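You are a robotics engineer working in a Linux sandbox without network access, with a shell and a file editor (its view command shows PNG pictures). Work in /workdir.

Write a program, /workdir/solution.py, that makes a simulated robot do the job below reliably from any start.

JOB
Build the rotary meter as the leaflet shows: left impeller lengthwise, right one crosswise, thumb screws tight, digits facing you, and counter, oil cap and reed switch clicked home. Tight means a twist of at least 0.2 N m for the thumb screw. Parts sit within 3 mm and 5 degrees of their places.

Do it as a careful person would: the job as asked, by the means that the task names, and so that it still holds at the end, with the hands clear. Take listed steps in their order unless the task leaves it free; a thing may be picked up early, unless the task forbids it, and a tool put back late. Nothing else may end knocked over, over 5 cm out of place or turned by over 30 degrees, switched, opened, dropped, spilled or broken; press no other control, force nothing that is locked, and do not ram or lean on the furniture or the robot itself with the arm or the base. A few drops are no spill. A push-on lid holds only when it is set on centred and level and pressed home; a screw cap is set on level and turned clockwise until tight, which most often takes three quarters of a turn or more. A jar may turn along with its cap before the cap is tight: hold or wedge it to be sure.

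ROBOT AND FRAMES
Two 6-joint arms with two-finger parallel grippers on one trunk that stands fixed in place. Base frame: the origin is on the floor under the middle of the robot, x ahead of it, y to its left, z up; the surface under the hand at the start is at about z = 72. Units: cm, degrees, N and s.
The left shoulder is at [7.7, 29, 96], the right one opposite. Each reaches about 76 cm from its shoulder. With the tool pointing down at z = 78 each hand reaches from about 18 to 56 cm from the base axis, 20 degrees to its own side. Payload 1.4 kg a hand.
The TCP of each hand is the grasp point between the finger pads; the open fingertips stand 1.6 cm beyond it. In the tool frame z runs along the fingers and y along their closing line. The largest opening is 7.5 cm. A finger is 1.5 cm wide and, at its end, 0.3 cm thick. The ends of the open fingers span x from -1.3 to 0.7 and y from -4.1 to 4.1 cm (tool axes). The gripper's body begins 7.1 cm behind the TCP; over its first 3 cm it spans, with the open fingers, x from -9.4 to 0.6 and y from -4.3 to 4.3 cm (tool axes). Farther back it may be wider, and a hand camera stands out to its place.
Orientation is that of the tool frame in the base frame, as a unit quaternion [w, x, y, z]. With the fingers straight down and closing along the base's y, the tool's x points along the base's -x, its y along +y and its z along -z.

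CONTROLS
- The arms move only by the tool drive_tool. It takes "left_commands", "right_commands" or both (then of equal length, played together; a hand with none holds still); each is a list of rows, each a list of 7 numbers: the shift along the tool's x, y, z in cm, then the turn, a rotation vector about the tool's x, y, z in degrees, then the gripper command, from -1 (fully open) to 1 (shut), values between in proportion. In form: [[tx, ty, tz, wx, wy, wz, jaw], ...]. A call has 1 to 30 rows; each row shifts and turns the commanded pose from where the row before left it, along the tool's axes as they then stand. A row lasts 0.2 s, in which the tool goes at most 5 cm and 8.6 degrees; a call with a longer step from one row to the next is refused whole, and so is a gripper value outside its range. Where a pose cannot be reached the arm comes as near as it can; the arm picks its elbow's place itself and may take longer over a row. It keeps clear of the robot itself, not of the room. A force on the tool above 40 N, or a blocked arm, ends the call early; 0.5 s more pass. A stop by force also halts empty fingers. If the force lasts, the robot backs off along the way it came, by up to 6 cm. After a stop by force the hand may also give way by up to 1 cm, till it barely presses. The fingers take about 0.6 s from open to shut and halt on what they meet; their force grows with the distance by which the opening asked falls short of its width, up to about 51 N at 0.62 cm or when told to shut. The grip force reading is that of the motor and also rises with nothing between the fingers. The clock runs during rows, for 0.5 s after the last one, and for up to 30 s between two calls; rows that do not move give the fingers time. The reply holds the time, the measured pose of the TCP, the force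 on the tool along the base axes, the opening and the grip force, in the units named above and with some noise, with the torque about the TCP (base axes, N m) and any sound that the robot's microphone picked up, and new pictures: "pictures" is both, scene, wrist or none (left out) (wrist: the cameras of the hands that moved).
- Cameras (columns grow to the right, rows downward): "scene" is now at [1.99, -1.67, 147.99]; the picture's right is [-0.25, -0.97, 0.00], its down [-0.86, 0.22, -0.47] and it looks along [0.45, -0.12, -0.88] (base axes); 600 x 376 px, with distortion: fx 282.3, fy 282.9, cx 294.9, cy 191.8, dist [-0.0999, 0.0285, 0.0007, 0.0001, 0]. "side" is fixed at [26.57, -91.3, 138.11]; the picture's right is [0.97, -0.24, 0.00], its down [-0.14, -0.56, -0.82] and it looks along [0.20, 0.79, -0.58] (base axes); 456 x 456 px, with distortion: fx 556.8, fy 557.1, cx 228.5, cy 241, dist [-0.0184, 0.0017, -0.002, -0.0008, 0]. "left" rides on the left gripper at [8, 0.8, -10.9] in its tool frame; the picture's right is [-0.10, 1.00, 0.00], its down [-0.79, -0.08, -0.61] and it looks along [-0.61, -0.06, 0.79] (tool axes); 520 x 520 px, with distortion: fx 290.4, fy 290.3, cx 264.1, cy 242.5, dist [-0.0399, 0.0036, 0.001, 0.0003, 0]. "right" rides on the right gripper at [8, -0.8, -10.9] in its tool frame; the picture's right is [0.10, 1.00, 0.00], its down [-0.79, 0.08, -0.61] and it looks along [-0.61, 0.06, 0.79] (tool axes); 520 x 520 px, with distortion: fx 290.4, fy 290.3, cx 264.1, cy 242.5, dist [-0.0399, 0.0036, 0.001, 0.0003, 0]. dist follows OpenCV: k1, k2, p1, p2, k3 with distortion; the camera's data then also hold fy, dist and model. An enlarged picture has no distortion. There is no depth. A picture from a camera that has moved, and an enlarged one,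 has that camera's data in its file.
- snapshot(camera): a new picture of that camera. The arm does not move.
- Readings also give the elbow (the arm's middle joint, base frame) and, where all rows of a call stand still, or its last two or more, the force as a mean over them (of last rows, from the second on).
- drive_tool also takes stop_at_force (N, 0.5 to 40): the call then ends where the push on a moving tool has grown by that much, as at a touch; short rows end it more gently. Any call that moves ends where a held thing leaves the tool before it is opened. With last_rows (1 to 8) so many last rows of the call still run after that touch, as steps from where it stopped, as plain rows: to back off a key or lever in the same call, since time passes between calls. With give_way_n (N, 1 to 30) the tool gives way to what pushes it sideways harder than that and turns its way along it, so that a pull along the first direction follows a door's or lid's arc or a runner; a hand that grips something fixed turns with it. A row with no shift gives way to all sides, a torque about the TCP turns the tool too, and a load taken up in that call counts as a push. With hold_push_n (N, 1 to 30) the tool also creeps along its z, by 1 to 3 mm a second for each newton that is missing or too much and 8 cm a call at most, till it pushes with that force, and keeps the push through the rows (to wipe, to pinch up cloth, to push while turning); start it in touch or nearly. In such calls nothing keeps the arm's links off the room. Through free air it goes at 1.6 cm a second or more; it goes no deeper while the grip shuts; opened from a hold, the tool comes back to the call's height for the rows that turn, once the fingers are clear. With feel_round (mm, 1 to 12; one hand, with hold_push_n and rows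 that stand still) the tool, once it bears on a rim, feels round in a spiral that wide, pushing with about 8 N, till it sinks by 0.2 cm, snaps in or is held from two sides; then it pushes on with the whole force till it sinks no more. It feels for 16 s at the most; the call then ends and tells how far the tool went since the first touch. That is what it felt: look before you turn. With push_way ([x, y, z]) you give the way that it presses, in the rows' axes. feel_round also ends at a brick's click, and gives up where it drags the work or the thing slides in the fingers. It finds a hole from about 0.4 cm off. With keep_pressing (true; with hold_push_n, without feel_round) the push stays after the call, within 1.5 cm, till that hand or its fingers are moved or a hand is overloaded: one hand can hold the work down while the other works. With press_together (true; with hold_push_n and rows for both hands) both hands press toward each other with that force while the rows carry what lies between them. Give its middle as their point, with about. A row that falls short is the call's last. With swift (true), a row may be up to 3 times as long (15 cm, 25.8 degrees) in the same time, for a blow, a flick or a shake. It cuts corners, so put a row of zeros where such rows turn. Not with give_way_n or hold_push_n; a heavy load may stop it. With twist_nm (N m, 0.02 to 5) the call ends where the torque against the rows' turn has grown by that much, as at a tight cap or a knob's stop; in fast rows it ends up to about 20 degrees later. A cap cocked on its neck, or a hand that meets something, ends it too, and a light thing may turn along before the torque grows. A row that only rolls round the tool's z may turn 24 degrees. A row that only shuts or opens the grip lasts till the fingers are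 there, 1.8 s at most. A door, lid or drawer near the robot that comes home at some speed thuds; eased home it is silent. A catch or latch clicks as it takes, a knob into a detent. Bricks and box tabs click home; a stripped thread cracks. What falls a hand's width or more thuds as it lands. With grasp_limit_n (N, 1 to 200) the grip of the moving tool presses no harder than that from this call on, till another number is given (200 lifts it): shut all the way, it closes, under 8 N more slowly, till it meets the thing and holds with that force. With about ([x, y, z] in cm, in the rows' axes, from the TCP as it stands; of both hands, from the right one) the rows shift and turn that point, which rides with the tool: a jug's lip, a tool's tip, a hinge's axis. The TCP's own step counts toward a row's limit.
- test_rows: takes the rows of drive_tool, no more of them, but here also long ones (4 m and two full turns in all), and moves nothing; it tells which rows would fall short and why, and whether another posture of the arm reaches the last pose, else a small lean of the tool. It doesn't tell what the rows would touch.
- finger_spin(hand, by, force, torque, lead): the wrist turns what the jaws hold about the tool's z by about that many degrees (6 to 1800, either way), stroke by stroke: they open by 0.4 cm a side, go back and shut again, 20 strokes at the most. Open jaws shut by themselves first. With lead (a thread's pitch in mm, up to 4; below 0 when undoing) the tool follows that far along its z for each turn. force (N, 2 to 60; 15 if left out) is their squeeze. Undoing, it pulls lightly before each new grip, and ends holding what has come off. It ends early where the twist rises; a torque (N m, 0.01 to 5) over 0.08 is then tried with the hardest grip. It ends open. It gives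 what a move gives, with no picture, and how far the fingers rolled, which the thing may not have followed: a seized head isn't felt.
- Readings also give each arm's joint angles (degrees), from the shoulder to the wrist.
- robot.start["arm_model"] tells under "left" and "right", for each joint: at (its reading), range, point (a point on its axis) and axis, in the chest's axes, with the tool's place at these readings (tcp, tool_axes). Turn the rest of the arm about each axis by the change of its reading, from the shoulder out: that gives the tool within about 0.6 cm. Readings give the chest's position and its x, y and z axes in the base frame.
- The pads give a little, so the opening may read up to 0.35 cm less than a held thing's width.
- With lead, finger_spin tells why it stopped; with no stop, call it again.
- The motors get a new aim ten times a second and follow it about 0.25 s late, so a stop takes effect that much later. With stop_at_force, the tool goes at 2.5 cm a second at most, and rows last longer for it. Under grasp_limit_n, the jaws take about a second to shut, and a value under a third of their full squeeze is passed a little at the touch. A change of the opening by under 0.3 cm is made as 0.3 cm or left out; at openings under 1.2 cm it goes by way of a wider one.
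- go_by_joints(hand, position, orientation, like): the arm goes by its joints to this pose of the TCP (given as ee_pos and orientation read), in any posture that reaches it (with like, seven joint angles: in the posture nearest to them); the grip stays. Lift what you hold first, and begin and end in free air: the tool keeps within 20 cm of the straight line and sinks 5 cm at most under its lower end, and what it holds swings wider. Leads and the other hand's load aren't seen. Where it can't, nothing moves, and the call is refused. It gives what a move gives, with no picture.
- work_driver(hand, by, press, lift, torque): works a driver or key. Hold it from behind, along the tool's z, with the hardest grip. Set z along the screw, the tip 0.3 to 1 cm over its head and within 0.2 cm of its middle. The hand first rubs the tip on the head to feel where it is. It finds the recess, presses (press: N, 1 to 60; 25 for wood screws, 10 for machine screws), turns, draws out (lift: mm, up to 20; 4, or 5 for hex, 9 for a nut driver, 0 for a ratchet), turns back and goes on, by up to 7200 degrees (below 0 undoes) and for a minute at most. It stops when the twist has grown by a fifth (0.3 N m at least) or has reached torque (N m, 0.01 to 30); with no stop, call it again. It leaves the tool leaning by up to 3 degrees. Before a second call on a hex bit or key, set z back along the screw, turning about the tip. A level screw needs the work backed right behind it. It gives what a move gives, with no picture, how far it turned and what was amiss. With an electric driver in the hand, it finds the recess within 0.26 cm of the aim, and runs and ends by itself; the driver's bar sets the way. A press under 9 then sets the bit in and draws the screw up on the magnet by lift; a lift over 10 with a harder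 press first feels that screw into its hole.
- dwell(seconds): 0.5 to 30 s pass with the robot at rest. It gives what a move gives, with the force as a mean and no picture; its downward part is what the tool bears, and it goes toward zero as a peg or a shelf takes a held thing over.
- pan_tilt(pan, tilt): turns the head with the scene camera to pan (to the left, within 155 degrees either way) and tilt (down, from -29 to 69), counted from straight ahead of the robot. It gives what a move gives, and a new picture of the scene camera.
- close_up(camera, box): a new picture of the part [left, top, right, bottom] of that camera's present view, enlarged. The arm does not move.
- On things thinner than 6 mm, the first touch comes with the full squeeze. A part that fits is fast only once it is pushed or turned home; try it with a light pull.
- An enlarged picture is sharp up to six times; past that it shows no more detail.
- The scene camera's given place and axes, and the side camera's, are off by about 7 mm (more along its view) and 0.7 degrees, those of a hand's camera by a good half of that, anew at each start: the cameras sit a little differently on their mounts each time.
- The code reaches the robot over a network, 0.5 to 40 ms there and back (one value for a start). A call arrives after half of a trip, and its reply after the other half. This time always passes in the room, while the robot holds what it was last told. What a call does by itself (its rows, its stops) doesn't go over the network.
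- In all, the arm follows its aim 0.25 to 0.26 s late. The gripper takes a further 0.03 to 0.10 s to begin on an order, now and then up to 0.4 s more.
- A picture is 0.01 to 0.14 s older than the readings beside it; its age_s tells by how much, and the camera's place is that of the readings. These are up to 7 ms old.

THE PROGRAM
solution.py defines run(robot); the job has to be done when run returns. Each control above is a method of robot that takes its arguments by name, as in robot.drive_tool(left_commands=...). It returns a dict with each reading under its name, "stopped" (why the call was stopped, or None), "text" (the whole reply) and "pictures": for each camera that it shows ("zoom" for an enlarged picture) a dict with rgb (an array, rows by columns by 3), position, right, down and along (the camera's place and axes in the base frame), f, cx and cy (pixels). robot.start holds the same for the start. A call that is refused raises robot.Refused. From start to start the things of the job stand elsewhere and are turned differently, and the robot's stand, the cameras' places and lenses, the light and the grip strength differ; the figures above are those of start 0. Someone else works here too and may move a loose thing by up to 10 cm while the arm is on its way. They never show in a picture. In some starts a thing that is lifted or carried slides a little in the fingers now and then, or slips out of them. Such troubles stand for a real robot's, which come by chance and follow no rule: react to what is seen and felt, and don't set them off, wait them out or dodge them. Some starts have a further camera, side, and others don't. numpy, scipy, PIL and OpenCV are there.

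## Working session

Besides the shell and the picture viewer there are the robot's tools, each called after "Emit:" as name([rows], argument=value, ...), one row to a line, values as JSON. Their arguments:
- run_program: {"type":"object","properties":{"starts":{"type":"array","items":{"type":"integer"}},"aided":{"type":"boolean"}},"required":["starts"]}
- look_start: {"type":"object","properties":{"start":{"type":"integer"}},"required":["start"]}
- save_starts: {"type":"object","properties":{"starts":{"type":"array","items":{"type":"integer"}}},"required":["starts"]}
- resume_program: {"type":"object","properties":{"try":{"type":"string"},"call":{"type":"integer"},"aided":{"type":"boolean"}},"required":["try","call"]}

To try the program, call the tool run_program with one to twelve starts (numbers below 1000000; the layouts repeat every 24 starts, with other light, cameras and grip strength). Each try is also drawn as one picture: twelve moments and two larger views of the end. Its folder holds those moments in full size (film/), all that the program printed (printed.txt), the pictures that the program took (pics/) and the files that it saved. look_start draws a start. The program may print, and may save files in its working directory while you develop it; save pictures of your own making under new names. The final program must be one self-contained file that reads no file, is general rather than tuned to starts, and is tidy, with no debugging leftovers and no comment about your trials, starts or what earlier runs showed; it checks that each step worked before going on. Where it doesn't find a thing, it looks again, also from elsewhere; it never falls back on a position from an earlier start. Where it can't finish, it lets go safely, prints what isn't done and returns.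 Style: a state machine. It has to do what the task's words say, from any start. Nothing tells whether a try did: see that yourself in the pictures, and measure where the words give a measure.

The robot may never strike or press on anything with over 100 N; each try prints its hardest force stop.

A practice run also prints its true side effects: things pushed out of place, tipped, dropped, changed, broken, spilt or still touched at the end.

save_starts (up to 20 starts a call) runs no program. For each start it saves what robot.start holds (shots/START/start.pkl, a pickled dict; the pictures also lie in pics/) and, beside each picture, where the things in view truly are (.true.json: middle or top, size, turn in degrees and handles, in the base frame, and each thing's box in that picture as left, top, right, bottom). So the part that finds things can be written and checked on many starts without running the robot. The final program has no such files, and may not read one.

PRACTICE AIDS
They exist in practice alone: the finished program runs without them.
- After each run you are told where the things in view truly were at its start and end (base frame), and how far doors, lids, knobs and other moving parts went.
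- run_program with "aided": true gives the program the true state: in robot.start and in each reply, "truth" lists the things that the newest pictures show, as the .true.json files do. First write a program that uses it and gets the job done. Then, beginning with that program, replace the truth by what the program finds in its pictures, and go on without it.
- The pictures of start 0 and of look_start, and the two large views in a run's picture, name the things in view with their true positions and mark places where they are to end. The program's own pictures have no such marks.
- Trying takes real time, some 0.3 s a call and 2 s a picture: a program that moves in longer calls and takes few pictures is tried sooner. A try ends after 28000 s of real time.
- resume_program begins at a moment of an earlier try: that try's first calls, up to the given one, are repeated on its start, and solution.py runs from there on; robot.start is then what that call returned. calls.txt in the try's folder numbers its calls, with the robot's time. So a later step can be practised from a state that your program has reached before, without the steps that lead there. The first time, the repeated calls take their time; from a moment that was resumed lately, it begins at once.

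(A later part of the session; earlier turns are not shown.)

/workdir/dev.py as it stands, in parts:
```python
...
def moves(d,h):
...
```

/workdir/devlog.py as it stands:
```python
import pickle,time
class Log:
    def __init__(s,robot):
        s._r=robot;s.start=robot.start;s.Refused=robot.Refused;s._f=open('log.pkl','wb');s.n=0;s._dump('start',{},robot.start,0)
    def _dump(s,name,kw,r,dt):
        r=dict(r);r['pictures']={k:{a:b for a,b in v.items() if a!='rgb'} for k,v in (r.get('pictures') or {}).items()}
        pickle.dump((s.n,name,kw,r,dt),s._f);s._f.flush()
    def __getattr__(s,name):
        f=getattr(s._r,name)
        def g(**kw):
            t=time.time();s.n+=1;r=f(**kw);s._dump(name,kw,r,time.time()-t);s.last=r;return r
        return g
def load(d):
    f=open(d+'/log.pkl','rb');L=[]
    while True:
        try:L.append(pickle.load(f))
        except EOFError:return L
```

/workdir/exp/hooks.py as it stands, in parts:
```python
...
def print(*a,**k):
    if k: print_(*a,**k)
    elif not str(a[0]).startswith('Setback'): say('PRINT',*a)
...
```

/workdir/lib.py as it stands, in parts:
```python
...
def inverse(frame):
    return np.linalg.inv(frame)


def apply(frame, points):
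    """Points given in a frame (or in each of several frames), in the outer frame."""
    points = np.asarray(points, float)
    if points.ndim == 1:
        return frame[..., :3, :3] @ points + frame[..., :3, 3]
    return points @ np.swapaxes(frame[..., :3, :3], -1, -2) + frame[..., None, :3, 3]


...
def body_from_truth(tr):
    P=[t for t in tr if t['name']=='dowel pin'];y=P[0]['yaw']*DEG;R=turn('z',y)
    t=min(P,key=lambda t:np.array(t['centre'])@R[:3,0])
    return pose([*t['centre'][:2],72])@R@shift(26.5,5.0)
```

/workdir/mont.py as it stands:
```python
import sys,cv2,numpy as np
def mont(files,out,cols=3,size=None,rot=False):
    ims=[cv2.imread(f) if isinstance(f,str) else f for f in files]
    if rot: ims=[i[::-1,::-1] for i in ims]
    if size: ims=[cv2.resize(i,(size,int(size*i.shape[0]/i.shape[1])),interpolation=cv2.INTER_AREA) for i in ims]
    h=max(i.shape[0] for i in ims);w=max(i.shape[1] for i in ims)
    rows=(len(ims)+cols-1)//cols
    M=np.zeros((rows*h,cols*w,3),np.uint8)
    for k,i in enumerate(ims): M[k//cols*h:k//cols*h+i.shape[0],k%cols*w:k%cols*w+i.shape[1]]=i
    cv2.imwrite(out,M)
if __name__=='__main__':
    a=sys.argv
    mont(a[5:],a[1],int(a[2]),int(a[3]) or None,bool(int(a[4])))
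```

```bash
cd /workdir && cat src/d_parts.py src/b_kin.py
```

```text
# ---------------------------------------------------------------------------
# The meter and the hand. A part's frame lies in the middle of its foot: x right, y back, z up.
# ---------------------------------------------------------------------------

TABLE = 72.0
FRONT, BOARD = turn("x", np.pi / 2), shift(z=0.4) @ turn("x", 67 * DEG)
BODY_TOP, PLATE_TOP, COVER_TOP, RACK_TOP = 5.9, 7.3, 11.3, 1.6
CASE = oblong(12.8, 5.9, 0.45)
SHAFTS = ((-1.6, 0.0), (1.6, 0.0))
DOWEL_HOLES = ((-4.6, 1.8), (4.6, 1.8))
SCREW_HOLES = ((-5.3, -0.4), (5.3, -0.4))
BOSS, NIPPLE, REED_HOLE = (-1.6, 0.0), (2.5, 1.3), (0.0, 0.6)
RACKED_IMPELLERS, RACKED_SCREWS = ((-25.5, 9, 0.8), (-16.5, 9, 0.8)), ((-25.5, 1.5, 0.4), (-16.5, 1.5, 0.4))
RACKED_DOWELS, RACKED_REED = ((-26.5, -5, 0.4), (-21, -5, 0.4)), ((-15.5, -5, 0.4),)
TEETH = 32


class Rest:
    """A way of lying: the axis is tilted about a point of it, so far along it and so high up."""

    def __init__(self, tilt=0.0, along=0.0, height=0.0, slack=(0.5, 0.5)):
        self.tilted = turn("x", tilt * DEG) @ shift(z=-along)
        self.frame, self.slack = shift(z=height) @ self.tilted, slack
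        self.lying = tilt % 180 != 0

    def covariance(self, across, degrees):
        change = adjoint(inverse(self.tilted))
        return change @ doubt((across, across, 0.12 if self.lying else 0.05), (*self.slack, degrees)) @ change.T


STANDING, IN_HOLE = Rest(), Rest(slack=(2.5, 2.5))


@dataclass
class Grip:
    """Where the fingers may close: on the origin of a frame and along its y, at some turns about the part's axis."""

    width: float
    frame: np.ndarray
    yaws: tuple = ()        # any, if none are given
    cost: float = 0.0
    pitches: tuple = ()     # the least and the most, where the part's skin does not tell them


def grips(width, *heights, yaws=(), cost=0.0):
    return tuple(Grip(width, shift(z=height), yaws, cost + 0.25 * rank) for rank, height in enumerate(heights))


@dataclass(eq=False)
class Kind:
    name: str
    shape: Shape
    grips: tuple = ()
    folds: int = 0          # how often it looks alike in one turn about its axis; 0 for a round part
    spins: tuple = (0,)     # turns about its axis to try when matching it, for details that repeat
    rests: tuple = (STANDING,)
    holes: tuple = ()       # the places that the rack has for it
    tints: tuple = ()       # pairs of a colour and the points of its skin that have it
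    weight: float = 0.2     # newtons


def drilled(shape, z, *patterns):
    for radius, places in patterns:
        for place in places:
            shape.mark(arc(radius, *place), z)
    return shape


def body_shape():
    shape = Shape(0.25).prism(CASE, 0.1, BODY_TOP).prism(oblong(16.7, 10.93), 0, 0.1, rims=(False, True))
    meet = np.arccos(1.6 / 2.41) / DEG
    chamber = arc(2.41, 1.6, 0, meet - 180, 180 - meet, 60)[:-1]
    shape.mark(np.vstack([chamber, -chamber]), BODY_TOP)
    drilled(shape, BODY_TOP, (0.31, SCREW_HOLES), (0.39, DOWEL_HOLES))
    drilled(shape, 0.15, (0.58, itertools.product((-7.78, 7.78), (-4.8, 4.8))))
    for x in (-4.18, 4.18):
        shape.mark(oblong(2.9, 2.3, x=x, y=3.24), 2.95, FRONT)
    port = arc(2.0, 0, 3.13)
    return shape.prism(port, -5.17, 5.17, FRONT, rims=(False, False)).mark(arc(1.49, 0, 3.13), 5.17, FRONT)


def impeller_shape():
    roll = np.exp(1j * np.linspace(0, np.pi / 2, 20, endpoint=False))
    lobe, waist = 5 * roll - roll ** 5, 1j * (3 * roll + roll ** -3)[::2]
    cycloid = np.r_[lobe, waist, -lobe, -waist] * 0.387 * np.exp(-1j * np.pi / 4)
    outline = np.c_[cycloid.real, cycloid.imag]
    shape = Shape(0.12).wall(outline - 0.028 * unit(outline), 0.8, 4.87).block(oblong(2.4, 1.5), 0.8, 4.87)
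    shape.block(arc(1.1, -1.2), 0.8, 4.87).block(arc(1.1, 1.2), 0.8, 4.87)
    return shape.prism(arc(0.39), 4.87, 9.35).mark(arc(0.25), 9.5).prism(arc(0.39), 0, 0.8, rims=(False, False))


def dowel_shape():
    return Shape(0.1).prism(arc(0.4), 0.15, 3.45).block(arc(0.25), 0, 3.6).mark(arc(0.25), 3.6)


def ring_shape(height, *radii):
    return drilled(Shape(0.1).prism(arc(1.1), 0, height), height, *((r, [(0, 0)]) for r in radii))


def gear_shape():
    angles = (np.arange(TEETH)[:, None] + [-0.38, -0.14, 0.14, 0.38]).ravel() * 2 * np.pi / TEETH
    teeth = np.tile([1.49, 1.675, 1.675, 1.49], TEETH)[:, None] * np.c_[np.cos(angles), np.sin(angles)]
    return Shape(0.08).block(arc(1.55), 0, 0.8).mark(teeth, 0.8).prism(arc(0.8), 0.8, 1.4).mark(arc(0.46), 1.4)


def plate_shape():
    return drilled(Shape().prism(CASE, 0, 1.4), 1.4, (1.14, SHAFTS), (0.36, SCREW_HOLES), (0.43, DOWEL_HOLES))


def cover_shape():
    shape = Shape().prism(CASE, 0, 4).prism(arc(0.9, *BOSS), 4, 4.75).prism(arc(0.5, *NIPPLE), 4, 4.8)
    return drilled(shape, 4, (0.365, SCREW_HOLES))


def screw_shape():
    shape = Shape(0.1).prism(arc(1.2), 7.08, 8.2).mark(arc(1.045), 8.3)
    return shape.prism(arc(0.565), 6.42, 7.08, rims=(True, False)).prism(arc(0.287), 0, 6.42, rims=(False, False))


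def counter_shape():
    shape = Shape(0.15).prism(oblong(4.6, 4.0, 0.29), 0, 3.6).mark(arc(0.44, *REED_HOLE), 3.6)
    return shape.mark(oblong(4.02, 2.02, y=2.08), 2.02, FRONT).mark(oblong(3.69, 1.15, y=2.3), 2.02, FRONT)


def reed_shape():
    shape = Shape(0.1).prism(arc(0.74), 1.35, 3.3).prism(arc(0.4), 3.4, 3.9, rims=(True, False)).mark(arc(0.31), 4.0)
    return shape.prism(arc(0.4), 0.12, 1.35, rims=(True, False)).block(arc(0.3), 0, 0.12)


def rack_shape():
    shape = Shape(0.3).prism(oblong(16, 18.9, 0.45, -21, 2.25), 0, RACK_TOP)
    holes = ((0.44, RACKED_IMPELLERS), (0.36, RACKED_SCREWS), (0.47, RACKED_DOWELS + RACKED_REED))
    return drilled(shape, RACK_TOP, *((radius, np.array(places)[:, :2]) for radius, places in holes))


def leaflet_shape():
    sheet = oblong(42, 40, x=-12.1, y=20)
    corners = apply(BOARD, at_height(sheet, 0))
    return Shape(0.5).block(sheet, -0.4, 0, BOARD).solid(np.vstack([corners, corners * (1, 1, 0)]))


def figure_shape():
    """The dark view from above in the lower right corner of the leaflet, by which the leaflet is found."""
    shape = Shape(0.3).block(oblong(10.4, 7.2, y=4.85), -0.4, 0, BOARD).mark(oblong(10.4, 7.2, y=4.85), 0, BOARD)
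    return shape.mark(oblong(8.1, 3.9, 0.3, y=4.85), 0, BOARD).mark(oblong(17.6, 0.02), 0, BOARD)


def neighbours_shape():
    """The tray to the left of the mat, and the other station with its glass tube to the right."""
    shape = Shape(0.5).block(oblong(18.4, 43, 0.5, -45.3, 2.6), 0, 3).block(oblong(11, 18, 0.5, 41, 2), 0, 1.6)
    return shape.block(oblong(30, 25, 1, 52, -1.5), 0, 5).block(arc(1.5, 38.2, 8.5), 0, 14)


def rings(radius, *heights, at=(0, 0)):
    return np.vstack([at_height(arc(radius, *at, count=12), z) for z in heights])


# A colour: weights for the logarithms of red, green and blue, and the least that their sum comes to.
RED, GREEN, BLUE = ((1, -1, 0), 0.16), ((-0.5, 1, -0.5), 0.08), ((-1, 0, 1), 0.14)
YELLOW, DARK, NOT_BLACK = ((0.5, 0.5, -1), 0.06), ((-0.33, -0.33, -0.33), 0.15), ((0.33, 0.33, 0.33), -0.6)
ACROSS, LENGTHWISE, LEVEL = (0, 180), (90, 270), (2, 0.5)
BY_THE_BORES = (Grip(1.1, shift(z=1.6), LENGTHWISE, 6, (9, 41)),)
BY_A_LOBE = tuple(Grip(4.07, shift(x, 0, 2.83) @ turn("x", -np.pi / 2) @ turn("z", facing), ACROSS, 2)
                  for x in (-1.7, 1.7) for facing in (0, np.pi))

BODY = Kind("meter body", body_shape(), folds=1, tints=((YELLOW, at_height(oblong(11, 4.6), BODY_TOP)),))
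RACK = Kind("rack", rack_shape(), folds=1)
LEAFLET = Kind("leaflet", leaflet_shape(), folds=1)
FIGURE = Kind("figure", figure_shape(), folds=1, tints=((DARK, apply(BOARD, at_height(oblong(9, 5, 0.3, y=4.85), 0))),))
NEIGHBOURS = Kind("neighbours", neighbours_shape())
IMPELLER = Kind("impeller", impeller_shape(), grips(0.78, 7.0, 8.2) + grips(4.6, 3.6, 2.0, yaws=LENGTHWISE)
                + BY_A_LOBE, folds=2, rests=(STANDING, *(Rest(tilt, 0.8, 1.08, (5, 3)) for tilt in (90, 73, 57))),
                holes=RACKED_IMPELLERS, weight=1.1,
                tints=((DARK, np.vstack([rings(1.1, 2, 4, at=(x, 0)) for x in (-1.2, 1.2)])),))
DOWEL = Kind("dowel pin", dowel_shape(), grips(0.8, 2.4, 2.7), rests=(STANDING, Rest(90, 1.8, 0.4, LEVEL)),
             holes=RACKED_DOWELS)
PLATE = Kind("head plate", plate_shape(), grips(5.9, 0.8, 1.0, 1.15, yaws=ACROSS) + BY_THE_BORES, folds=1, weight=2.8,
             tints=((DARK, np.vstack([rings(0.2, 1.4, at=hole) for hole in DOWEL_HOLES])),))
BEARING = Kind("ball bearing", ring_shape(1.1, 0.87, 0.62, 0.41), grips(2.2, 1.1, 1.2, 0.95),
               tints=((RED, rings(0.75, 1.1)),))
GEAR = Kind("timing gear", gear_shape(), grips(3.1, 0.85, 1.0, 1.1),
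            spins=tuple(np.arange(-1, 2) * 2 * np.pi / TEETH / 3))
MAGNET = Kind("magnet coupling", ring_shape(1.2, 0.945, 0.62, 0.45), grips(2.2, 0.95, 1.1, 1.25),
              tints=((RED, np.vstack([rings(1.02, 1.2), rings(1.1, 0.3, 0.6, 0.9)])),))
COVER = Kind("gear cover", cover_shape(), grips(5.9, 2.0, 3.0, yaws=ACROSS), folds=1, weight=5.0,
             tints=((YELLOW, at_height(oblong(8, 5), 4)),))
SCREW = Kind("thumb screw", screw_shape(), grips(2.4, 7.65) + grips(0.57, 4.8, cost=3),
             rests=(STANDING, *(Rest(tilt, 7.65, 1.25, (4, 0.5)) for tilt in (82, 96, 102))),
             holes=RACKED_SCREWS,
             tints=((DARK, np.vstack([rings(1.2, 7.4, 7.9), rings(0.6, 8.3)])), (NOT_BLACK, rings(0.26, 2, 3.5, 5))))
COUNTER = Kind("counter", counter_shape(), grips(4.0, 2.0, 2.8, yaws=ACROSS) + grips(4.6, 2.0, 2.8, yaws=LENGTHWISE), folds=1,
               tints=((DARK, rings(0.2, 3.6, at=REED_HOLE)),), weight=0.7)
CAP = Kind("oil cap", Shape(0.1).prism(arc(0.9), 0, 1.68).mark(arc(0.78), 1.8), grips(1.8, 1.0, 1.3),
           rests=(STANDING, Rest(90, 0.9, 0.9, LEVEL)), tints=((BLUE, rings(0.9, 0.6, 1.2)),))
REED = Kind("reed switch", reed_shape(), grips(1.46, 2.4, 2.8), rests=(STANDING, Rest(90, 2.3, 0.75, LEVEL)),
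            holes=RACKED_REED, tints=((GREEN, rings(0.74, 1.8, 2.3, 2.8)),))


@dataclass(eq=False)
class Place:
    """Where a part is to go, in the frame of the meter's body."""

    name: str
    kind: Kind
    frame: np.ndarray
    gates: tuple = ()       # where it threads in or on: how high above its place, and at which level of the part
    drop: float = 0.0       # it is let go so far above its place, where the fingers can't follow it
    leeway: float = 0.25    # and may be let go so much higher still
    push: float = 3.0       # newtons
    clicks: bool = False

    @property
    def entry(self):
        return self.gates[0][0] if self.gates else 0.0


def both(kind, spots, z, **how):
    return [Place(f"{side} {kind.name}", kind, shift(*spot, z), **how) for side, spot in zip(("left", "right"), spots)]


LEAFLET_STEPS = (
    Place("left impeller", IMPELLER, shift(*SHAFTS[0], 0.9), ((4.2, 0.8), (0.8, 0))),
    Place("right impeller", IMPELLER, shift(*SHAFTS[1], 0.9) @ turn("z", np.pi / 2), ((4.2, 0.8), (0.8, 0))),
    *both(DOWEL, DOWEL_HOLES, 4.7, gates=((1.2, 0),), push=8),
    Place("head plate", PLATE, shift(z=BODY_TOP), ((4.5, 0), (2.4, 0)), push=6),
    *both(BEARING, SHAFTS, 6.6, gates=((3.8, 0),), drop=0.35, leeway=0.3),
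    *both(GEAR, SHAFTS, 7.7, gates=((2.7, 0),), push=6),
    Place("magnet coupling", MAGNET, shift(*SHAFTS[0], 9.1), ((1.3, 0),), push=6),
    Place("gear cover", COVER, shift(z=PLATE_TOP), ((3.1, 0), (1.0, 0)), push=6),
    *both(SCREW, SCREW_HOLES, BODY_TOP, gates=((5.4, 0),), drop=0.5, leeway=2.0, push=0),
    Place("counter", COUNTER, shift(*BOSS, COVER_TOP), ((0.8, 0),), clicks=True),
    Place("oil cap", CAP, shift(*NIPPLE, COVER_TOP), ((0.9, 0),), clicks=True),
    Place("reed switch", REED, shift(*BOSS) @ shift(*REED_HOLE, 13.7), ((1.2, 0),), clicks=True),
)

WIDEST = 7.5
PINCH = np.array([0.0, 0.0, 1.0])       # the point between the pads, in the tool's frame, that takes a part
FINGER = np.array([                     # cross-sections of a finger: z, back edge, inner face, outer face
    (1.6, -0.51, 0.0, 0.285), (-1.06, -2.82, 0.06, 0.77), (-2.8, -4.42, 0.2, 1.47),
    (-4.3, -6.5, 0.2, 2.1), (-5.0, -9.4, 0.2, 2.3), (-7.1, -9.4, 0.2, 2.3)])
FINGER_FRONT = 0.645


@functools.cache
def fingers_shape(width):
    shape = Shape(0.12)
    for side in (-1, 1):
        sections = [np.array([(x, side * (width / 2 + y), z) for x, y in
                              ((FINGER_FRONT, inner), (FINGER_FRONT, outer), (back, outer), (back, inner))])
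                    for z, back, inner, outer in FINGER]
        shape.loft(sections[:3]).solid(np.vstack(sections[2:]))
    return shape


class Hand:
    """The room that a hand takes up, in the tool's frame. Its camera sits a little to one side."""

    def __init__(self, width, mirror=0):
        self.width = width
        self.camera = shift(8.75, -0.87 * mirror, -11.85) @ turn("y", -37.6 * DEG)
        fingers = [(x, side * (width / 2 + outer), z) for z, back, _, outer in FINGER
                   for x in (FINGER_FRONT, back) for side in (-1, 1)]
        self.tips = np.array(fingers[:4])
        self.corners = np.vstack([fingers[4:], *itertools.product((-9.4, 0.6), (-4.3, 4.3), (-7.0,)),
                                  apply(self.camera, list(itertools.product((-1.25, 1.25), repeat=3)))])

    def distances(self, points):
        """About how far points lie from the fingers, and from the rest of the hand."""
        x, y, z = np.moveaxis(points, -1, 0)
        depth, back, _, outer = FINGER[::-1].T
        aside = abs(y) - self.width / 2
        fingers = np.maximum.reduce([x - FINGER_FRONT, 0.75 * (np.interp(z, depth, back) - x), z - depth[-1],
                                     depth[0] - z, -aside, aside - np.interp(z, depth, outer)])
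        rails = np.maximum.reduce([abs(x + 4.4) - 5.0, abs(y) - 4.3, abs(z + 8.0) - 1.2])
        motor = np.maximum(np.hypot(x + 4.4, y) - 2.9, z + 8.0)
        bracket = np.maximum.reduce([abs(x - 3) - 5, abs(y) - 1.2, abs(z + 11.85) - 0.6])
        camera = abs(apply(inverse(self.camera), points)).max(-1) - 1.25
        return fingers, np.minimum.reduce([rails, motor, bracket, camera])


# ---------------------------------------------------------------------------
# Kinematics of one arm
# ---------------------------------------------------------------------------

class Linkage:
    """Joints: swing, shoulder, elbow, wrist pitch, wrist yaw, roll; alike for both arms."""

    SHOULDER, UPPER, FORE, FORE_SIDE, WRIST, HAND, CRANK = 2.0, 26.4, 24.5, 6.0, 7.39, 16.64, 4.4
    TOOL = pose((HAND, 0, -CRANK), [[0, 0, 1], [0, 1, 0], [-1, 0, 0]])
    LOW = np.array([-140, -80, 24, -84, -82, -113]) * DEG
    HIGH = np.array([140, 110, 165, 84, 82, 113]) * DEG
    BEYOND = np.array([5, 5, 6, 3.5, 5, 4.5]) * DEG     # so far the aims may lie outside that working range

    def __init__(self, start, side):
        chest = pose(start["chest position"], np.array(start["chest axes"]).T)
        points = apply(chest, start["arm_model"][side]["point"])
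        self.base = np.r_[points[0, :2], points[1, 2]]
        self.mirror = 1 if side == "right" else -1

    def from_reading(self, angles):
        swing, shoulder, _, elbow, pitch, yaw, roll = angles
        return np.array([self.mirror * swing, shoulder, elbow, pitch,
                         self.mirror * (90 - yaw), self.mirror * roll]) * DEG

    def frames(self, q):
        """The frame after each joint, and that of the tool."""
        q = np.moveaxis(np.asarray(q), -1, 0)
        links = (pose(self.base) @ turn("z", q[0]),
                 shift(self.SHOULDER) @ turn("y", q[1]),
                 shift(z=self.UPPER) @ turn("y", q[2] - np.pi / 2),
                 shift(self.FORE, 0, self.FORE_SIDE) @ turn("y", q[3]),
                 shift(self.WRIST) @ turn("z", q[4]),
                 turn("x", q[5]),
                 self.TOOL)
        return list(itertools.accumulate(links, np.matmul))

    def tool(self, q):
        return self.frames(q)[-1]

    def jacobian(self, q, point=(0, 0, 0)):
        """Shift of a point of the tool and turn of the tool per radian of each joint."""
        frames = self.frames(q)
        axes = np.array([frame[:3, k] for frame, k in zip(frames, (2, 1, 1, 1, 2, 0))])
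        levers = apply(frames[-1], point) - np.array([frame[:3, 3] for frame in frames[:6]])
        return np.vstack([np.cross(axes, levers).T, axes.T])

    def joints(self, tool):
        """Joint angles for one or many tool poses; what is too far is met in height only."""
        hand = tool @ inverse(self.TOOL)
        wrist = hand[..., :3, 3] - self.base
        swing = np.arctan2(wrist[..., 1], wrist[..., 0])
        local = turn("z", -swing) @ hand
        yaw = np.arcsin(np.clip(local[..., 1, 0], -1, 1))
        dip = np.arctan2(-local[..., 2, 0], local[..., 0, 0])
        roll = np.arctan2(-local[..., 1, 2], local[..., 1, 1])
        out = np.hypot(wrist[..., 0], wrist[..., 1]) - self.SHOULDER - self.WRIST * np.cos(dip)
        up = wrist[..., 2] + self.WRIST * np.sin(dip)
        fore = np.hypot(self.FORE, self.FORE_SIDE)
        least_bend = self.LOW[2] - 1e-4 - np.arctan2(self.FORE_SIDE, self.FORE)
        longest = self.UPPER ** 2 + fore ** 2 + 2 * self.UPPER * fore * np.cos(least_bend)
        out = np.minimum(out, np.sqrt(np.maximum(longest - up ** 2, 0)))
        bend = np.arccos(np.clip((out ** 2 + up ** 2 - self.UPPER ** 2 - fore ** 2)
                                 / (2 * self.UPPER * fore), -1, 1))
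        shoulder = np.arctan2(out, up) - np.arctan2(fore * np.sin(bend), self.UPPER + fore * np.cos(bend))
        elbow = bend + np.arctan2(self.FORE_SIDE, self.FORE)
        return np.stack([swing, shoulder, elbow, dip + np.pi / 2 - shoulder - elbow, yaw, roll], -1)

    def margin(self, q):
        """How far the joints are from the nearest end of their working range."""
        return np.minimum(q - self.LOW, self.HIGH - q).min(-1)
```

```bash
cd /workdir && grep -n "PLAN thumb" runs/017_start0/out.txt; awk '/PLAN thumb/{f=1} f{print; n++} n>75{exit}' runs/017_start0/out.txt | cut -c1-190
```

```text
421:PLAN thumb screw -> left thumb screw left c0.4 w2.40 pinch [0. 0. 7.65] rel25 [-19. 38. 94. 29. -11. 33.] [-42. 48. 63. 43. 1. -1.]
425:PLAN thumb screw -> left thumb screw left c0.4 w2.40 pinch [0. 0. 7.65] rel25 [-19. 37. 96. 29. -12. 32.] [-42. 48. 64. 43. 1. -1.]
PLAN thumb screw -> left thumb screw left c0.4 w2.40 pinch [0. 0. 7.65] rel25 [-19. 38. 94. 29. -11. 33.] [-42. 48. 63. 43. 1. -1.]
APPROACH #398 t572
	#402 l screw m0.66 n310 s2.5 [-0.61 0.66 0.21 0. 0.42 0.8 ] 
CHOOSE #402 t594
PLAN thumb screw -> left thumb screw left c0.4 w2.40 pinch [0. 0. 7.65] rel25 [-19. 37. 96. 29. -12. 32.] [-42. 48. 64. 43. 1. -1.]
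APPROACH #402 t594
	#404 l screw m0.69 n310 s1.0 [-0.14 -0.15 0.09 -0.11 0.2 -4.61] WIDE(0.68) 
GRASP #404 t602
	#406 l screw m0.68 n315 s1.2 [-0. 0.1 -0.01 -0. 0.06 -0.34] 
	trim 1.1284270971837855 x0 [-0.11 0.08] [-0.11 0.08 0.04 0.87 0.5 -4.62] h1.84
	#408 l screw m0.67 n317 s0.7 [-0.01 0.04 -0.02 -0.05 -0. -0.18] 
	trim 0 x0 [-0.06 0.06] [-0.06 0.06 0.03 0.59 -0.21 -4.85] h0.44
LIFT #410 t610
	#412 l screw m0.68 n297 s1.1 [-0.03 -0.03 -0. -0.64 0.58 -0.73] 
	in hand [0.08 0.1 -0.01 2.38 0.19 5.08] w 2.28 TRUE [-25.3 1.6 7. ] foot 2.8 yaw 0 tilt 2 belief [-25.87 0.84 7.03] yaw -8 tilt 2
CARRY #412 t613
	#414 l screw m0.66 n311 s0.4 [-0.02 0.03 0.01 0.05 0.03 -0.23] 
	#415 l plate m0.62 n173 s0.9 [-0.03 -0.04 -0.01 0.07 -0.13 -0.11] 
	#415 l cover m0.76 n420 s3.1 [0.08 -0.05 0.03 -0.07 -0.63 -0.17] 
INSERT #415 t617
	#417 l screw m0.66 n311 s0.2 [-0. 0. 0. -0.05 0.01 0.21] 
	#418 l plate m0.58 n193 s1.2 [0.06 0.07 0.02 0.1 -0.08 0.08] 
	#418 l cover m0.77 n420 s1.4 [0.04 -0.02 -0.02 -0.02 -0.1 -0.01] 
	trim 5.4 x2 [-0.26 0.07] [0.04 -0.01 -0.01 1.76 1.18 -0.08] h6.31
	#421 l screw m0.65 n311 s0.3 [-0.01 0.01 0.01 -0.04 0.01 -0.02] 
	#422 l plate m0.53 n193 s1.2 [0.01 -0.03 -0. 0.08 0.14 0.1 ] 
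	#422 l cover m0.78 n420 s2.0 [0.04 0.01 -0.04 0.04 -0.12 -0.04] 
	trim 5.4 x0 [0.05 -0.01] [0.05 -0.01 -0.01 1.77 1.19 -0.02] h6.31
	press 1.5 0 #424 t626 [0.03 -0.07 0.01] F [4.7, -4.3, 7.0]
	#427 l screw m0.65 n311 s0.5 [-0.02 0.01 0.01 -0.02 0.06 0.21] 
	#428 l plate m0.55 n193 s1.3 [0.05 0.03 0.02 0.17 0.02 0.11] 
	#428 l cover m0.78 n421 s1.3 [0.03 -0.01 -0.04 -0.06 0.07 -0.01] 
	trim 5.4 x1 [-0.01 0.08] [0.01 0.06 0.01 2.09 1.1 -0.16] h6.34
	#430 l screw m0.65 n311 s0.4 [-0.01 0.01 0.01 -0.03 0.03 0.3 ] 
	#431 l plate m0.60 n193 s2.5 [-0.06 0.02 0.04 0.2 0.25 0.09] 
	#431 l cover m0.78 n421 s1.1 [0.02 -0.02 -0.05 -0.03 0.03 -0.06] 
	trim 5.4 x0 [-0.01 0.06] [-0.01 0.06 0.01 2.11 1.15 -0.44] h6.35
	press 1.5 0 #433 t636 [0.07 -0.07 0.01] F [4.7, -6.0, 7.2]
	#436 l screw m0.66 n311 s1.5 [-0.02 0. -0. 0.04 0.2 0.11] 
	#437 l plate m0.55 n193 s0.9 [0.05 0. -0.01 0.15 -0.08 0.01] 
	#437 l cover m0.78 n420 s1.1 [0.03 -0.01 -0.01 -0.02 -0.04 -0. ] 
	trim 5.4 x2 [-0.08 0.22] [0. 0.01 0. 2.46 1.73 -0.76] h6.02
	#440 l screw m0.64 n311 s1.3 [-0.02 0. 0. 0.01 0.16 0.19] 
	#441 l plate m0.59 n193 s1.6 [-0.01 0.04 0.05 0.17 0.17 0.13] 
	#441 l cover m0.77 n421 s1.1 [0.04 -0.02 -0.05 -0.06 -0.04 -0.05] 
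	trim 5.4 x0 [0.02 0.02] [0.02 0.02 0. 2.46 1.7 -0.89] h6.02
	press 1.5 0 #443 t646 [0.06 -0.06 0.01] F [-0.5, -0.1, 4.6]
	#446 l screw m0.63 n311 s1.9 [-0.04 0.01 0.01 0.02 0.2 0.15] 
	#447 l plate m0.63 n193 s2.2 [-0.02 0.05 0.06 0.21 0.29 0.03] 
	#447 l cover m0.77 n415 s0.9 [0.03 -0.03 -0.06 0.03 -0.08 -0.05] 
	trim 5.4 x6 [0.05 -0.08] [-0.1 0.07 0.03 3.03 1.61 -0.85] h5.65
	#454 l screw m0.63 n311 s1.5 [-0.03 0.01 0.01 0.02 0.15 0.09] 
	#455 l plate m0.63 n193 s2.0 [-0.01 0.07 0.06 0.23 0.21 0.14] 
	#455 l cover m0.77 n415 s0.8 [0.01 -0.02 -0.04 0.05 0.05 0. ] 
	trim 5.4 x6 [-0.08 0.1 ] [-0.08 0.05 0.02 3.1 1.68 -0.9 ] h5.66
	#462 l screw m0.63 n312 s1.3 [-0.03 0.01 0.01 0.01 0.12 0.03] 
	#463 l plate m0.62 n194 s1.3 [0. 0.02 0.05 0.15 0.07 0.06] 
	#463 l cover m0.77 n415 s0.7 [0.01 -0.01 -0.03 0.05 0.03 -0.01] 
	trim 5.4 x0 [-0.07 0.05] [-0.07 0.05 0.02 3.11 1.65 -0.91] h5.64
	press 1.5 0 #465 t670 [0.04 -0.04 0.01] F [1.6, -1.4, 3.8]
	#468 l screw m0.68 n312 s1.8 [-0.03 0. 0. 0.02 0.18 0.03] 
	#469 l plate m0.64 n194 s2.0 [-0.08 0.04 0.01 0.2 0.35 -0.01] 
	#469 l cover m0.77 n417 s0.9 [0.03 -0.03 -0.04 -0.04 -0.12 -0.06] 
	trim 5.4 x4 [0.2 -0.16] [-0.06 0.01 0.01 3.21 2.2 -1.27] h6.09
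	#474 l screw m0.67 n312 s1.9 [-0.01 -0.02 -0.01 0.04 0.22 0.04] 
	#475 l plate m0.62 n194 s1.5 [0.04 0.07 0.02 0.24 -0.1 0.13] 
	#475 l cover m0.77 n421 s0.7 [0.01 -0.02 -0.03 -0.02 0.09 0.06] 
	trim 5.4 x0 [-0.01 0.05] [-0.01 0.05 0.01 3.26 2.11 -1.23] h6.09
	press 1.5 0 #477 t683 [0.03 -0.08 -0.01] F [1.3, -1.5, 4.5]
	#480 l screw m0.67 n312 s1.9 [-0.01 -0.01 -0.01 0.04 0.22 0.18] 
	#481 l plate m0.64 n194 s2.3 [-0.01 0.05 0.04 0.24 0.31 0.06] 
	#481 l cover m0.78 n420 s0.9 [0.02 -0.04 -0.06 0.06 -0.02 0.01] 
	trim 5.4 x2 [-0.13 0.2 ] [-0.01 0.01 0. 4.21 2.35 -1.16] h6.22
	#484 l screw m0.67 n312 s1.8 [-0.01 -0.01 -0.01 0.04 0.2 0.07] 
	#485 l plate m0.67 n194 s2.5 [-0.07 0.03 0.03 0.18 0.43 0.01] 
	#485 l cover m0.77 n420 s0.7 [0.01 -0.03 -0.04 -0.04 0.03 -0.02] 
```

```bash
cd /workdir && cat sh.py && cat dev.py && ./py sh.py 017_0 500 418 422 431 463
```

```text
from dev import *
a=sys.argv;show(glob.glob('runs/'+a[1].replace('_','_start'))[0],[int(x) for x in a[3:]],5 if int(a[2])<370 else 4,int(a[2]))
import sys;sys.path.insert(0,'/workdir')
from lib import *
import json,glob,pickle,time
from devlog import load
from mont import mont
np.set_printoptions(precision=2,suppress=True,linewidth=200)
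def pic(path):
    d=json.load(open(path[:-4]+'.json'));d['rgb']=cv2.imread(path)[...,::-1]
    if 'dist' in d:
        K=np.array([[d['f'],0,d['cx']],[0,d['fy'],d['cy']],[0,0,1]]);K2=K.copy();K2[1,1]=d['f']
        d['rgb']=cv2.undistort(d['rgb'],K,np.array(d['dist']),None,K2)
    p=Picture(d);p.path=path;return p
def zooms(d):
    L=[l for l in load(d) if l[1]=='close_up'];F=sorted(glob.glob(d+'/pics/*zoom.png'),key=lambda f:int(f.split('/')[-1].split('_')[0]))
    return list(zip(L,F))
def draw(p,items,up=1,im=None,screens=False):
    if im is None: im=cv2.resize(p.rgb[...,::-1].astype(np.uint8),None,fx=up,fy=up,interpolation=cv2.INTER_CUBIC)
    for k,(sh,T) in enumerate(items):
        P,D=sh.visible_edges(inverse(T)[:3,3])
        if screens:
            for s2,T2 in items:
                if T2 is not T and len(P): P=P[~s2.hides(inverse(T2)[:3,3],apply(inverse(T2)@T,P),0.0)]
        for u,v in (p.project(apply(T,P))+.5)*up-.5:
            if abs(u)+abs(v)<1e4: cv2.circle(im,(int(u*16),int(v*16)),14,[(255,0,255),(0,255,0),(0,0,255),(255,255,0)][k%4],-1,cv2.LINE_AA,4)
    return im
def rectify(p,T,z,x0,x1,y0,y1,s=60):
    X,Y=np.meshgrid(np.arange(x0,x1,1/s),np.arange(y1,y0,-1/s))
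    g=p.project(apply(T,np.stack([X,Y,X*0+z],-1).reshape(-1,3))).reshape(*X.shape,2).astype(np.float32)
    im=cv2.remap(p.rgb[...,::-1].astype(np.uint8),g,None,cv2.INTER_CUBIC)
    for x in range(int(np.ceil(x0)),int(x1)+1):
        for y in range(int(np.ceil(y0)),int(y1)+1):
            c=(int(round((x-x0)*s)),int(round((y1-y)*s)));cv2.drawMarker(im,c,(0,0,255) if x%5==0 and y%5==0 else (255,120,0),cv2.MARKER_CROSS,11 if x==0 and y==0 else 4)
    return im
def cov(*s): s=np.array(s,float);s[3:]*=DEG;return np.diag(s**2)
def fit_geometry(make,params,free,views,iters=6,spreads=(4,3,2,1.5,1.2,1.2),prior=None,fix_pose=False):
    """views: list of [picture, frame, screens]; numeric shape derivatives via nearest edge points"""
    from scipy.spatial import cKDTree
    for it in range(iters):
        sh=make(**params);alts=[make(**{**params,k:params[k]+0.01}) for k in free];n=len(free)
        H=np.eye(n)*4;g=np.zeros(n);store=[];sp=spreads[min(it,len(spreads)-1)];res=[]
        for v in views:
            p,T=v[:2];eye=inverse(T)[:3,3];P,D=sh.visible_edges(eye);ok=p.holds(p.project(apply(T,P)))
            for s2,T2 in v[2]: ok&=~s2.hides(inverse(T2)[:3,3],apply(inverse(T2)@T,P),0.1)
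            P,D=P[ok],D[ok];px_,nr=p.outline(T,P,D);m,c=p.nearest_edges(px_,nr,sp*1.3);J=p.sensitivity(T,P,nr);G=np.zeros((len(P),n))
            for k,a in enumerate(alts):
                if len(a.edges)==len(sh.edges): A=a.edges[cKDTree(sh.edges[:,0]).query(P)[1],0]
                else:
                    A,DA=a.facing_edges(eye);i=cKDTree(np.c_[A,DA*.3]).query(np.c_[P,D*.3])[1];t=unit(D+DA[i]);A=A[i]-t*((A[i]-P)*t).sum(1)[:,None]
                G[:,k]=(np.clip((A-P)/0.01,-2,2)*J[:,:3]).sum(1)
            w=c/(1+(m/sp)**2)**2;Hp=J.T@(w[:,None]*J)+np.eye(6)*1e-1;gp=J.T@(w*m)
            if len(v)>3: Hp=Hp+v[4];gp=gp-v[4]@step_of(inverse(v[3])@T)
            if fix_pose: Hp=Hp+1e12*np.eye(6)
            X=G.T@(w[:,None]*J);Hi=np.linalg.inv(Hp)
            H+=G.T@(w[:,None]*G)-X@Hi@X.T;g+=G.T@(w*m)-X@Hi@gp;store.append((Hi,gp,X));res.append((c*np.exp(-.5*m**2)).mean())
        d=np.linalg.solve(H,g)
        for k,x in zip(free,d):params[k]+=x
        for v,(Hi,gp,X) in zip(views,store): v[1]=v[1]@nudge(Hi@(gp-X.T@d))
    sd=np.sqrt(np.diag(np.linalg.inv(H)))
    print('match %.2f'%np.mean(res),', '.join('%s=%.3f'%(k,params[k])+('?' if s>0.02 else '') for k,s in zip(free,sd)))
    return params
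def raw(path):
    d=json.load(open(path[:-4]+'.json'));d['rgb']=cv2.imread(path)[...,::-1];return d
def survey(s):
    d=sorted(glob.glob(f'runs/009_start{s}')+glob.glob(f'runs/XXX_start{s}'))[0]
    Z=zooms(d);p=Picture(stitched([raw(f) for l,f in Z[1:7]]));tr={}
    for l in load(d):
        for t in l[3].get('truth',[]): tr.setdefault((t['name'],round(t['centre'][0]),round(t['centre'][1])),t)
    p.truth=list(tr.values());p.B=body_from_truth(p.truth);p.Z=Z;p.dir=d
    return p
def moves(d,h):
    L=load(d);st=L[0][3];k=Linkage(st,h);T=read_tool(st,h);q0=k.joints(T);a0=q0;out=[]
    for n,name,kw,r,dt in L[1:]:
        if name=='go_by_joints' and kw['hand']==h: T=pose(kw['position'],Rotation.from_quat(np.roll(kw['orientation'],-1)).as_matrix());A=[k.joints(T)]
        elif name!='drive_tool' or h+'_commands' not in kw: continue
        else:
            A=[]
            for row in kw[h+'_commands']: T=T@nudge(np.array(row[:6])*[1,1,1,DEG,DEG,DEG]);A.append(k.joints(T))
        q=k.joints(read_tool(r,h));out.append(dict(n=n,A=np.array(A)/DEG,a0=a0/DEG,q0=q0/DEG,q=q/DEG,kw=kw,r=r,name=name,k=k));q0=q;a0=A[-1]
    return out
def fits(d):
    f=open(d+'/fits.pkl','rb');L=[]
    while True:
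        try:L.append(pickle.load(f))
        except EOFError:return L
KIND={k.name:k for k in list(globals().values()) if isinstance(k,Kind)};KIND['body']=BODY
@functools.cache
def zoomfiles(d): return {l[0]:f for l,f in zooms(d)}
def screens_of(f): return [(fingers_shape(w) if n=='fingers' else KIND[n].shape,T) for n,T,w in f['scr']]
def views(ds,name,least=.3,cam=None):
    return [[pic(zoomfiles(d)[f['n']]),f['frame'],screens_of(f)] for d in ds for f in fits(d) if f['name']==name and f['match']>least]
def overlay(p,shape,T,scr,im=None,col=(255,0,255)):
    if im is None: im=np.ascontiguousarray(p.rgb[...,::-1].astype(np.uint8))
    P,D=shape.visible_edges(inverse(T)[:3,3])
    for s2,T2 in scr:
        if len(P):P=P[~s2.hides(inverse(T2)[:3,3],apply(inverse(T2)@T,P),0.04)]
    for u,v in p.project(apply(T,P)):
        if abs(u)+abs(v)<1e4: cv2.circle(im,(int(u*16),int(v*16)),12,col,-1,cv2.LINE_AA,4)
    return im
def show(d,ns,cols=4,size=None):
    F=fits(d);ims=[]
    for n in ns:
        p=pic(zoomfiles(d)[n]);im=np.ascontiguousarray(p.rgb[...,::-1].astype(np.uint8))
        for k,f in enumerate([f for f in F if f['n']==n]): overlay(p,fingers_shape(f['w']) if f['name']=='fingers' else KIND[f['name']].shape,f['frame'],screens_of(f),im,[(255,0,255),(0,255,0),(0,0,255),(255,255,0)][k%4])
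        if im.shape[0]==im.shape[1]: im=np.ascontiguousarray(im[::-1,::-1])
        cv2.putText(im,str(n),(5,22),0,.7,(0,0,255),2);ims.append(im)
    mont(ims,'/tmp/m.png',min(cols,len(ims)),size)
@functools.cache
def surveyed(s):
    p=survey(s);f=Fit(p,BODY.shape,inverse(p.stated)@p.B,doubt(1,(.4,.4,1)));p.T=f.frame;p.m=f.match;return p
def tpose(t,k):
    return pose(t['centre'])@turn('z',t['yaw']*DEG)@shift(z=-k.shape.middle[2])
```

View /tmp/m.png

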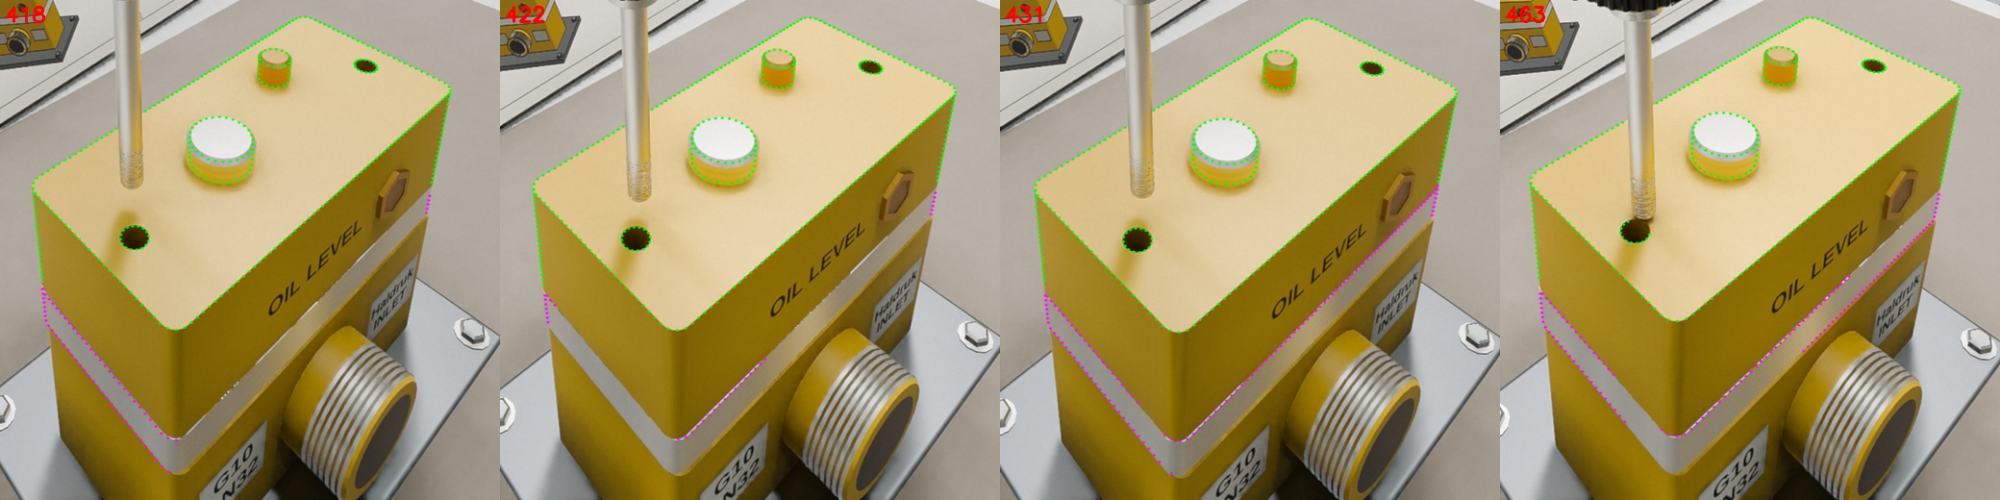

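```bash
cd /workdir && cat > q.py <<'E'
from dev import *
d='runs/017_start0'
L=load(d);B=body_from_truth(L[0][3]['truth'])
print(B)
for m in moves(d,'left'):
    if 413<=m['n']<=444:
        tr=[t for t in m['r'].get('truth',[]) if t['name'] in('thumb screw','gear cover') and t['centre'][2]>79]
        print(m['n'],len(m['A']),'aim',m['A'][-1],'lag',m['A'][-1]-m['q'],'z',m['r']['left_ee_pos'],[(apply(inverse(B),t['centre']).round(2).tolist(),t['foot_top_z'],t['tilt']) for t in tr])
for l in L:
    if l[0] in(421,422,427): print(l[0],[t for t in l[3]['truth'] if t['name'] in('thumb screw','gear cover')])
E
./py q.py | cut -c1-330; ./py sh.py 017_0 500 412 417 421 462
```

```text
[[  0.    1.    0.   46.5]
 [ -1.    0.    0.  -10.5]
 [  0.    0.    1.   72. ]
 [  0.    0.    0.    1. ]]
413 17 aim [-42.    42.15  57.    51.32   3.63  -6.47] lag [-0.12  0.03 -1.29  0.3   0.12  0.05] z [45.47, -4.7, 93.88] [([0.0, 0.1, 9.7], [79.3, 84.2], 0), ([-5.2, -0.2, 17.0], [84.8, 93.2], 3)]
416 6 aim [-41.89  43.11  58.11  49.45   3.08  -6.5 ] lag [-0.07 -0.13 -0.34  0.28 -0.26 -0.06] z [45.96, -5.11, 93.04] [([0.0, 0.1, 9.7], [79.3, 84.2], 0), ([-4.8, 0.3, 16.2], [83.9, 92.4], 3)]
419 4 aim [-41.82  42.88  58.11  49.5    3.14  -6.5 ] lag [-0.01 -0.44 -0.14  0.1   0.09  0.01] z [45.89, -5.16, 93.05] [([0.0, 0.1, 9.7], [79.3, 84.2], 0), ([-4.7, 0.2, 16.2], [83.9, 92.4], 3)]
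420 4 aim [-41.82  42.86  58.12  49.49   3.1   -6.5 ] lag [ 0.02 -0.36 -0.31 -0.27 -0.01 -0.04] z [45.73, -5.03, 92.99] [([0.0, 0.1, 9.7], [79.3, 84.2], 0), ([-4.9, 0.0, 16.1], [83.9, 92.3], 3)]
423 8 aim [-41.82  46.96  58.12  48.46   3.1   -6.5 ] lag [-0.01  2.84 -0.29 -1.19 -0.04 -0.02] z [45.75, -5.0, 92.22] [([0.0, 0.1, 9.7], [79.3, 84.2], 0), ([-4.9, 0.0, 15.4], [83.2, 91.7], 2)]
424 7 aim [-41.8   45.25  59.14  51.06   3.02  -6.49] lag [ 0.05  1.29  0.57  1.4  -0.13  0.03] z [45.69, -4.99, 92.27] [([0.0, 0.1, 9.7], [79.3, 84.2], 0), ([-4.9, 0.0, 15.4], [83.2, 91.7], 2)]
425 5 aim [-41.83  42.61  58.25  49.46   3.09  -6.5 ] lag [-0.06 -0.49 -0.3  -0.44 -0.06 -0.01] z [45.71, -4.9, 93.02] [([0.0, 0.1, 9.7], [79.3, 84.2], 0), ([-5.0, -0.1, 16.1], [83.9, 92.3], 2)]
426 5 aim [-41.74  43.12  58.17  49.45   2.9   -6.5 ] lag [-0.01 -0.12 -0.21 -0.13 -0.02 -0.  ] z [45.83, -5.05, 93.02] [([0.0, 0.1, 9.7], [79.3, 84.2], 0), ([-4.8, 0.1, 16.2], [83.9, 92.4], 3)]
429 4 aim [-41.69  42.79  58.23  49.36   3.04  -6.5 ] lag [ 0.05 -0.37 -0.32 -0.08 -0.04 -0.03] z [45.85, -5.02, 93.02] [([0.0, 0.1, 9.7], [79.3, 84.2], 0), ([-4.8, 0.1, 16.2], [83.9, 92.4], 3)]
432 8 aim [-41.69  46.99  58.23  48.44   4.35  -6.5 ] lag [ 0.04  2.96 -0.42 -0.8   1.26 -0.09] z [45.85, -5.0, 92.21] [([0.0, 0.1, 9.7], [79.3, 84.2], 0), ([-4.9, 0.0, 15.4], [83.2, 91.6], 2)]
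433 7 aim [-41.72  45.24  59.25  50.79   3.04  -6.48] lag [-0.02  1.21  0.73  1.36  0.11 -0.06] z [45.82, -5.0, 92.26] [([0.0, 0.1, 9.7], [79.3, 84.2], 0), ([-4.8, 0.0, 15.4], [83.2, 91.6], 2)]
434 5 aim [-41.69  42.6   58.42  49.05   2.9   -6.4 ] lag [ 0.02 -0.1  -0.77 -0.42 -0.07  0.08] z [45.67, -4.87, 93.06] [([0.0, 0.1, 9.7], [79.3, 84.2], 0), ([-5.0, -0.1, 16.2], [83.9, 92.4], 2)]
435 5 aim [-41.69  42.7   59.02  48.5    3.23  -6.5 ] lag [-0.04  0.1  -0.45  0.37  0.27 -0.06] z [46.03, -5.12, 93.17] [([0.0, 0.1, 9.7], [79.3, 84.2], 0), ([-4.6, 0.3, 16.3], [84.1, 92.6], 4)]
438 4 aim [-41.67  42.29  59.03  48.45   3.25  -6.5 ] lag [-0.01 -0.31 -1.25  0.25  0.04 -0.02] z [45.81, -4.84, 92.69] [([0.0, 0.1, 9.7], [79.3, 84.2], 0), ([-5.0, 0.0, 15.8], [83.6, 92.0], 3)]
439 4 aim [-41.64  42.25  59.92  47.7    3.12  -6.5 ] lag [-0.02 -0.31 -0.51 -0.07  0.02  0.04] z [45.9, -4.92, 92.7] [([0.0, 0.1, 9.7], [79.3, 84.2], 0), ([-4.9, 0.1, 15.8], [83.6, 92.0], 3)]
442 7 aim [-41.64  46.12  59.92  46.79   4.69  -6.5 ] lag [ 0.02  3.08 -0.67 -0.91  1.47 -0.02] z [45.85, -4.87, 92.19] [([0.0, 0.1, 9.7], [79.3, 84.2], 0), ([-5.0, 0.1, 15.4], [83.2, 91.7], 2)]
443 7 aim [-41.69  44.22  61.25  49.23   3.23  -6.48] lag [-0.02  1.39  0.37  1.64  0.11  0.02] z [45.79, -4.86, 92.23] [([0.0, 0.1, 9.7], [79.3, 84.2], 0), ([-5.0, 0.1, 15.4], [83.2, 91.7], 2)]
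444 6 aim [-41.67  41.33  60.72  47.24   3.11  -6.4 ] lag [-0.01 -0.19 -0.41 -0.48 -0.04  0.12] z [45.73, -4.8, 93.22] [([0.0, 0.1, 9.7], [79.3, 84.2], 0), ([-5.0, 0.0, 16.4], [84.1, 92.6], 3)]
421 [{'name': 'gear cover', 'centre': [46.6, -10.5, 81.7], 'size': [12.8, 5.9, 4.9], 'yaw': -90.0, 'tilt': 0, 'foot_top_z': [79.3, 84.2]}, {'name': 'thumb screw', 'centre': [46.5, -5.6, 88.1], 'size': [2.4, 2.4, 8.3], 'yaw': -73.0, 'tilt': 3, 'foot_top_z': [83.9, 92.3]}, {'name': 'thumb screw', 'centre': [48.4, 1.4, 73.5], 'size
422 [{'name': 'gear cover', 'centre': [46.6, -10.5, 81.7], 'size': [12.8, 5.9, 4.9], 'yaw': -90.0, 'tilt': 0, 'foot_top_z': [79.3, 84.2]}, {'name': 'thumb screw', 'centre': [46.5, -5.6, 88.1], 'size': [2.4, 2.4, 8.3], 'yaw': -73.0, 'tilt': 3, 'foot_top_z': [83.9, 92.3]}, {'name': 'thumb screw', 'centre': [48.4, 1.4, 73.5], 'size
427 [{'name': 'gear cover', 'centre': [46.6, -10.5, 81.7], 'size': [12.8, 5.9, 4.9], 'yaw': -90.0, 'tilt': 0, 'foot_top_z': [79.3, 84.2]}, {'name': 'thumb screw', 'centre': [46.6, -5.7, 88.2], 'size': [2.4, 2.4, 8.3], 'yaw': -73.0, 'tilt': 3, 'foot_top_z': [83.9, 92.4]}, {'name': 'thumb screw', 'centre': [48.4, 1.4, 73.5], 'size
```

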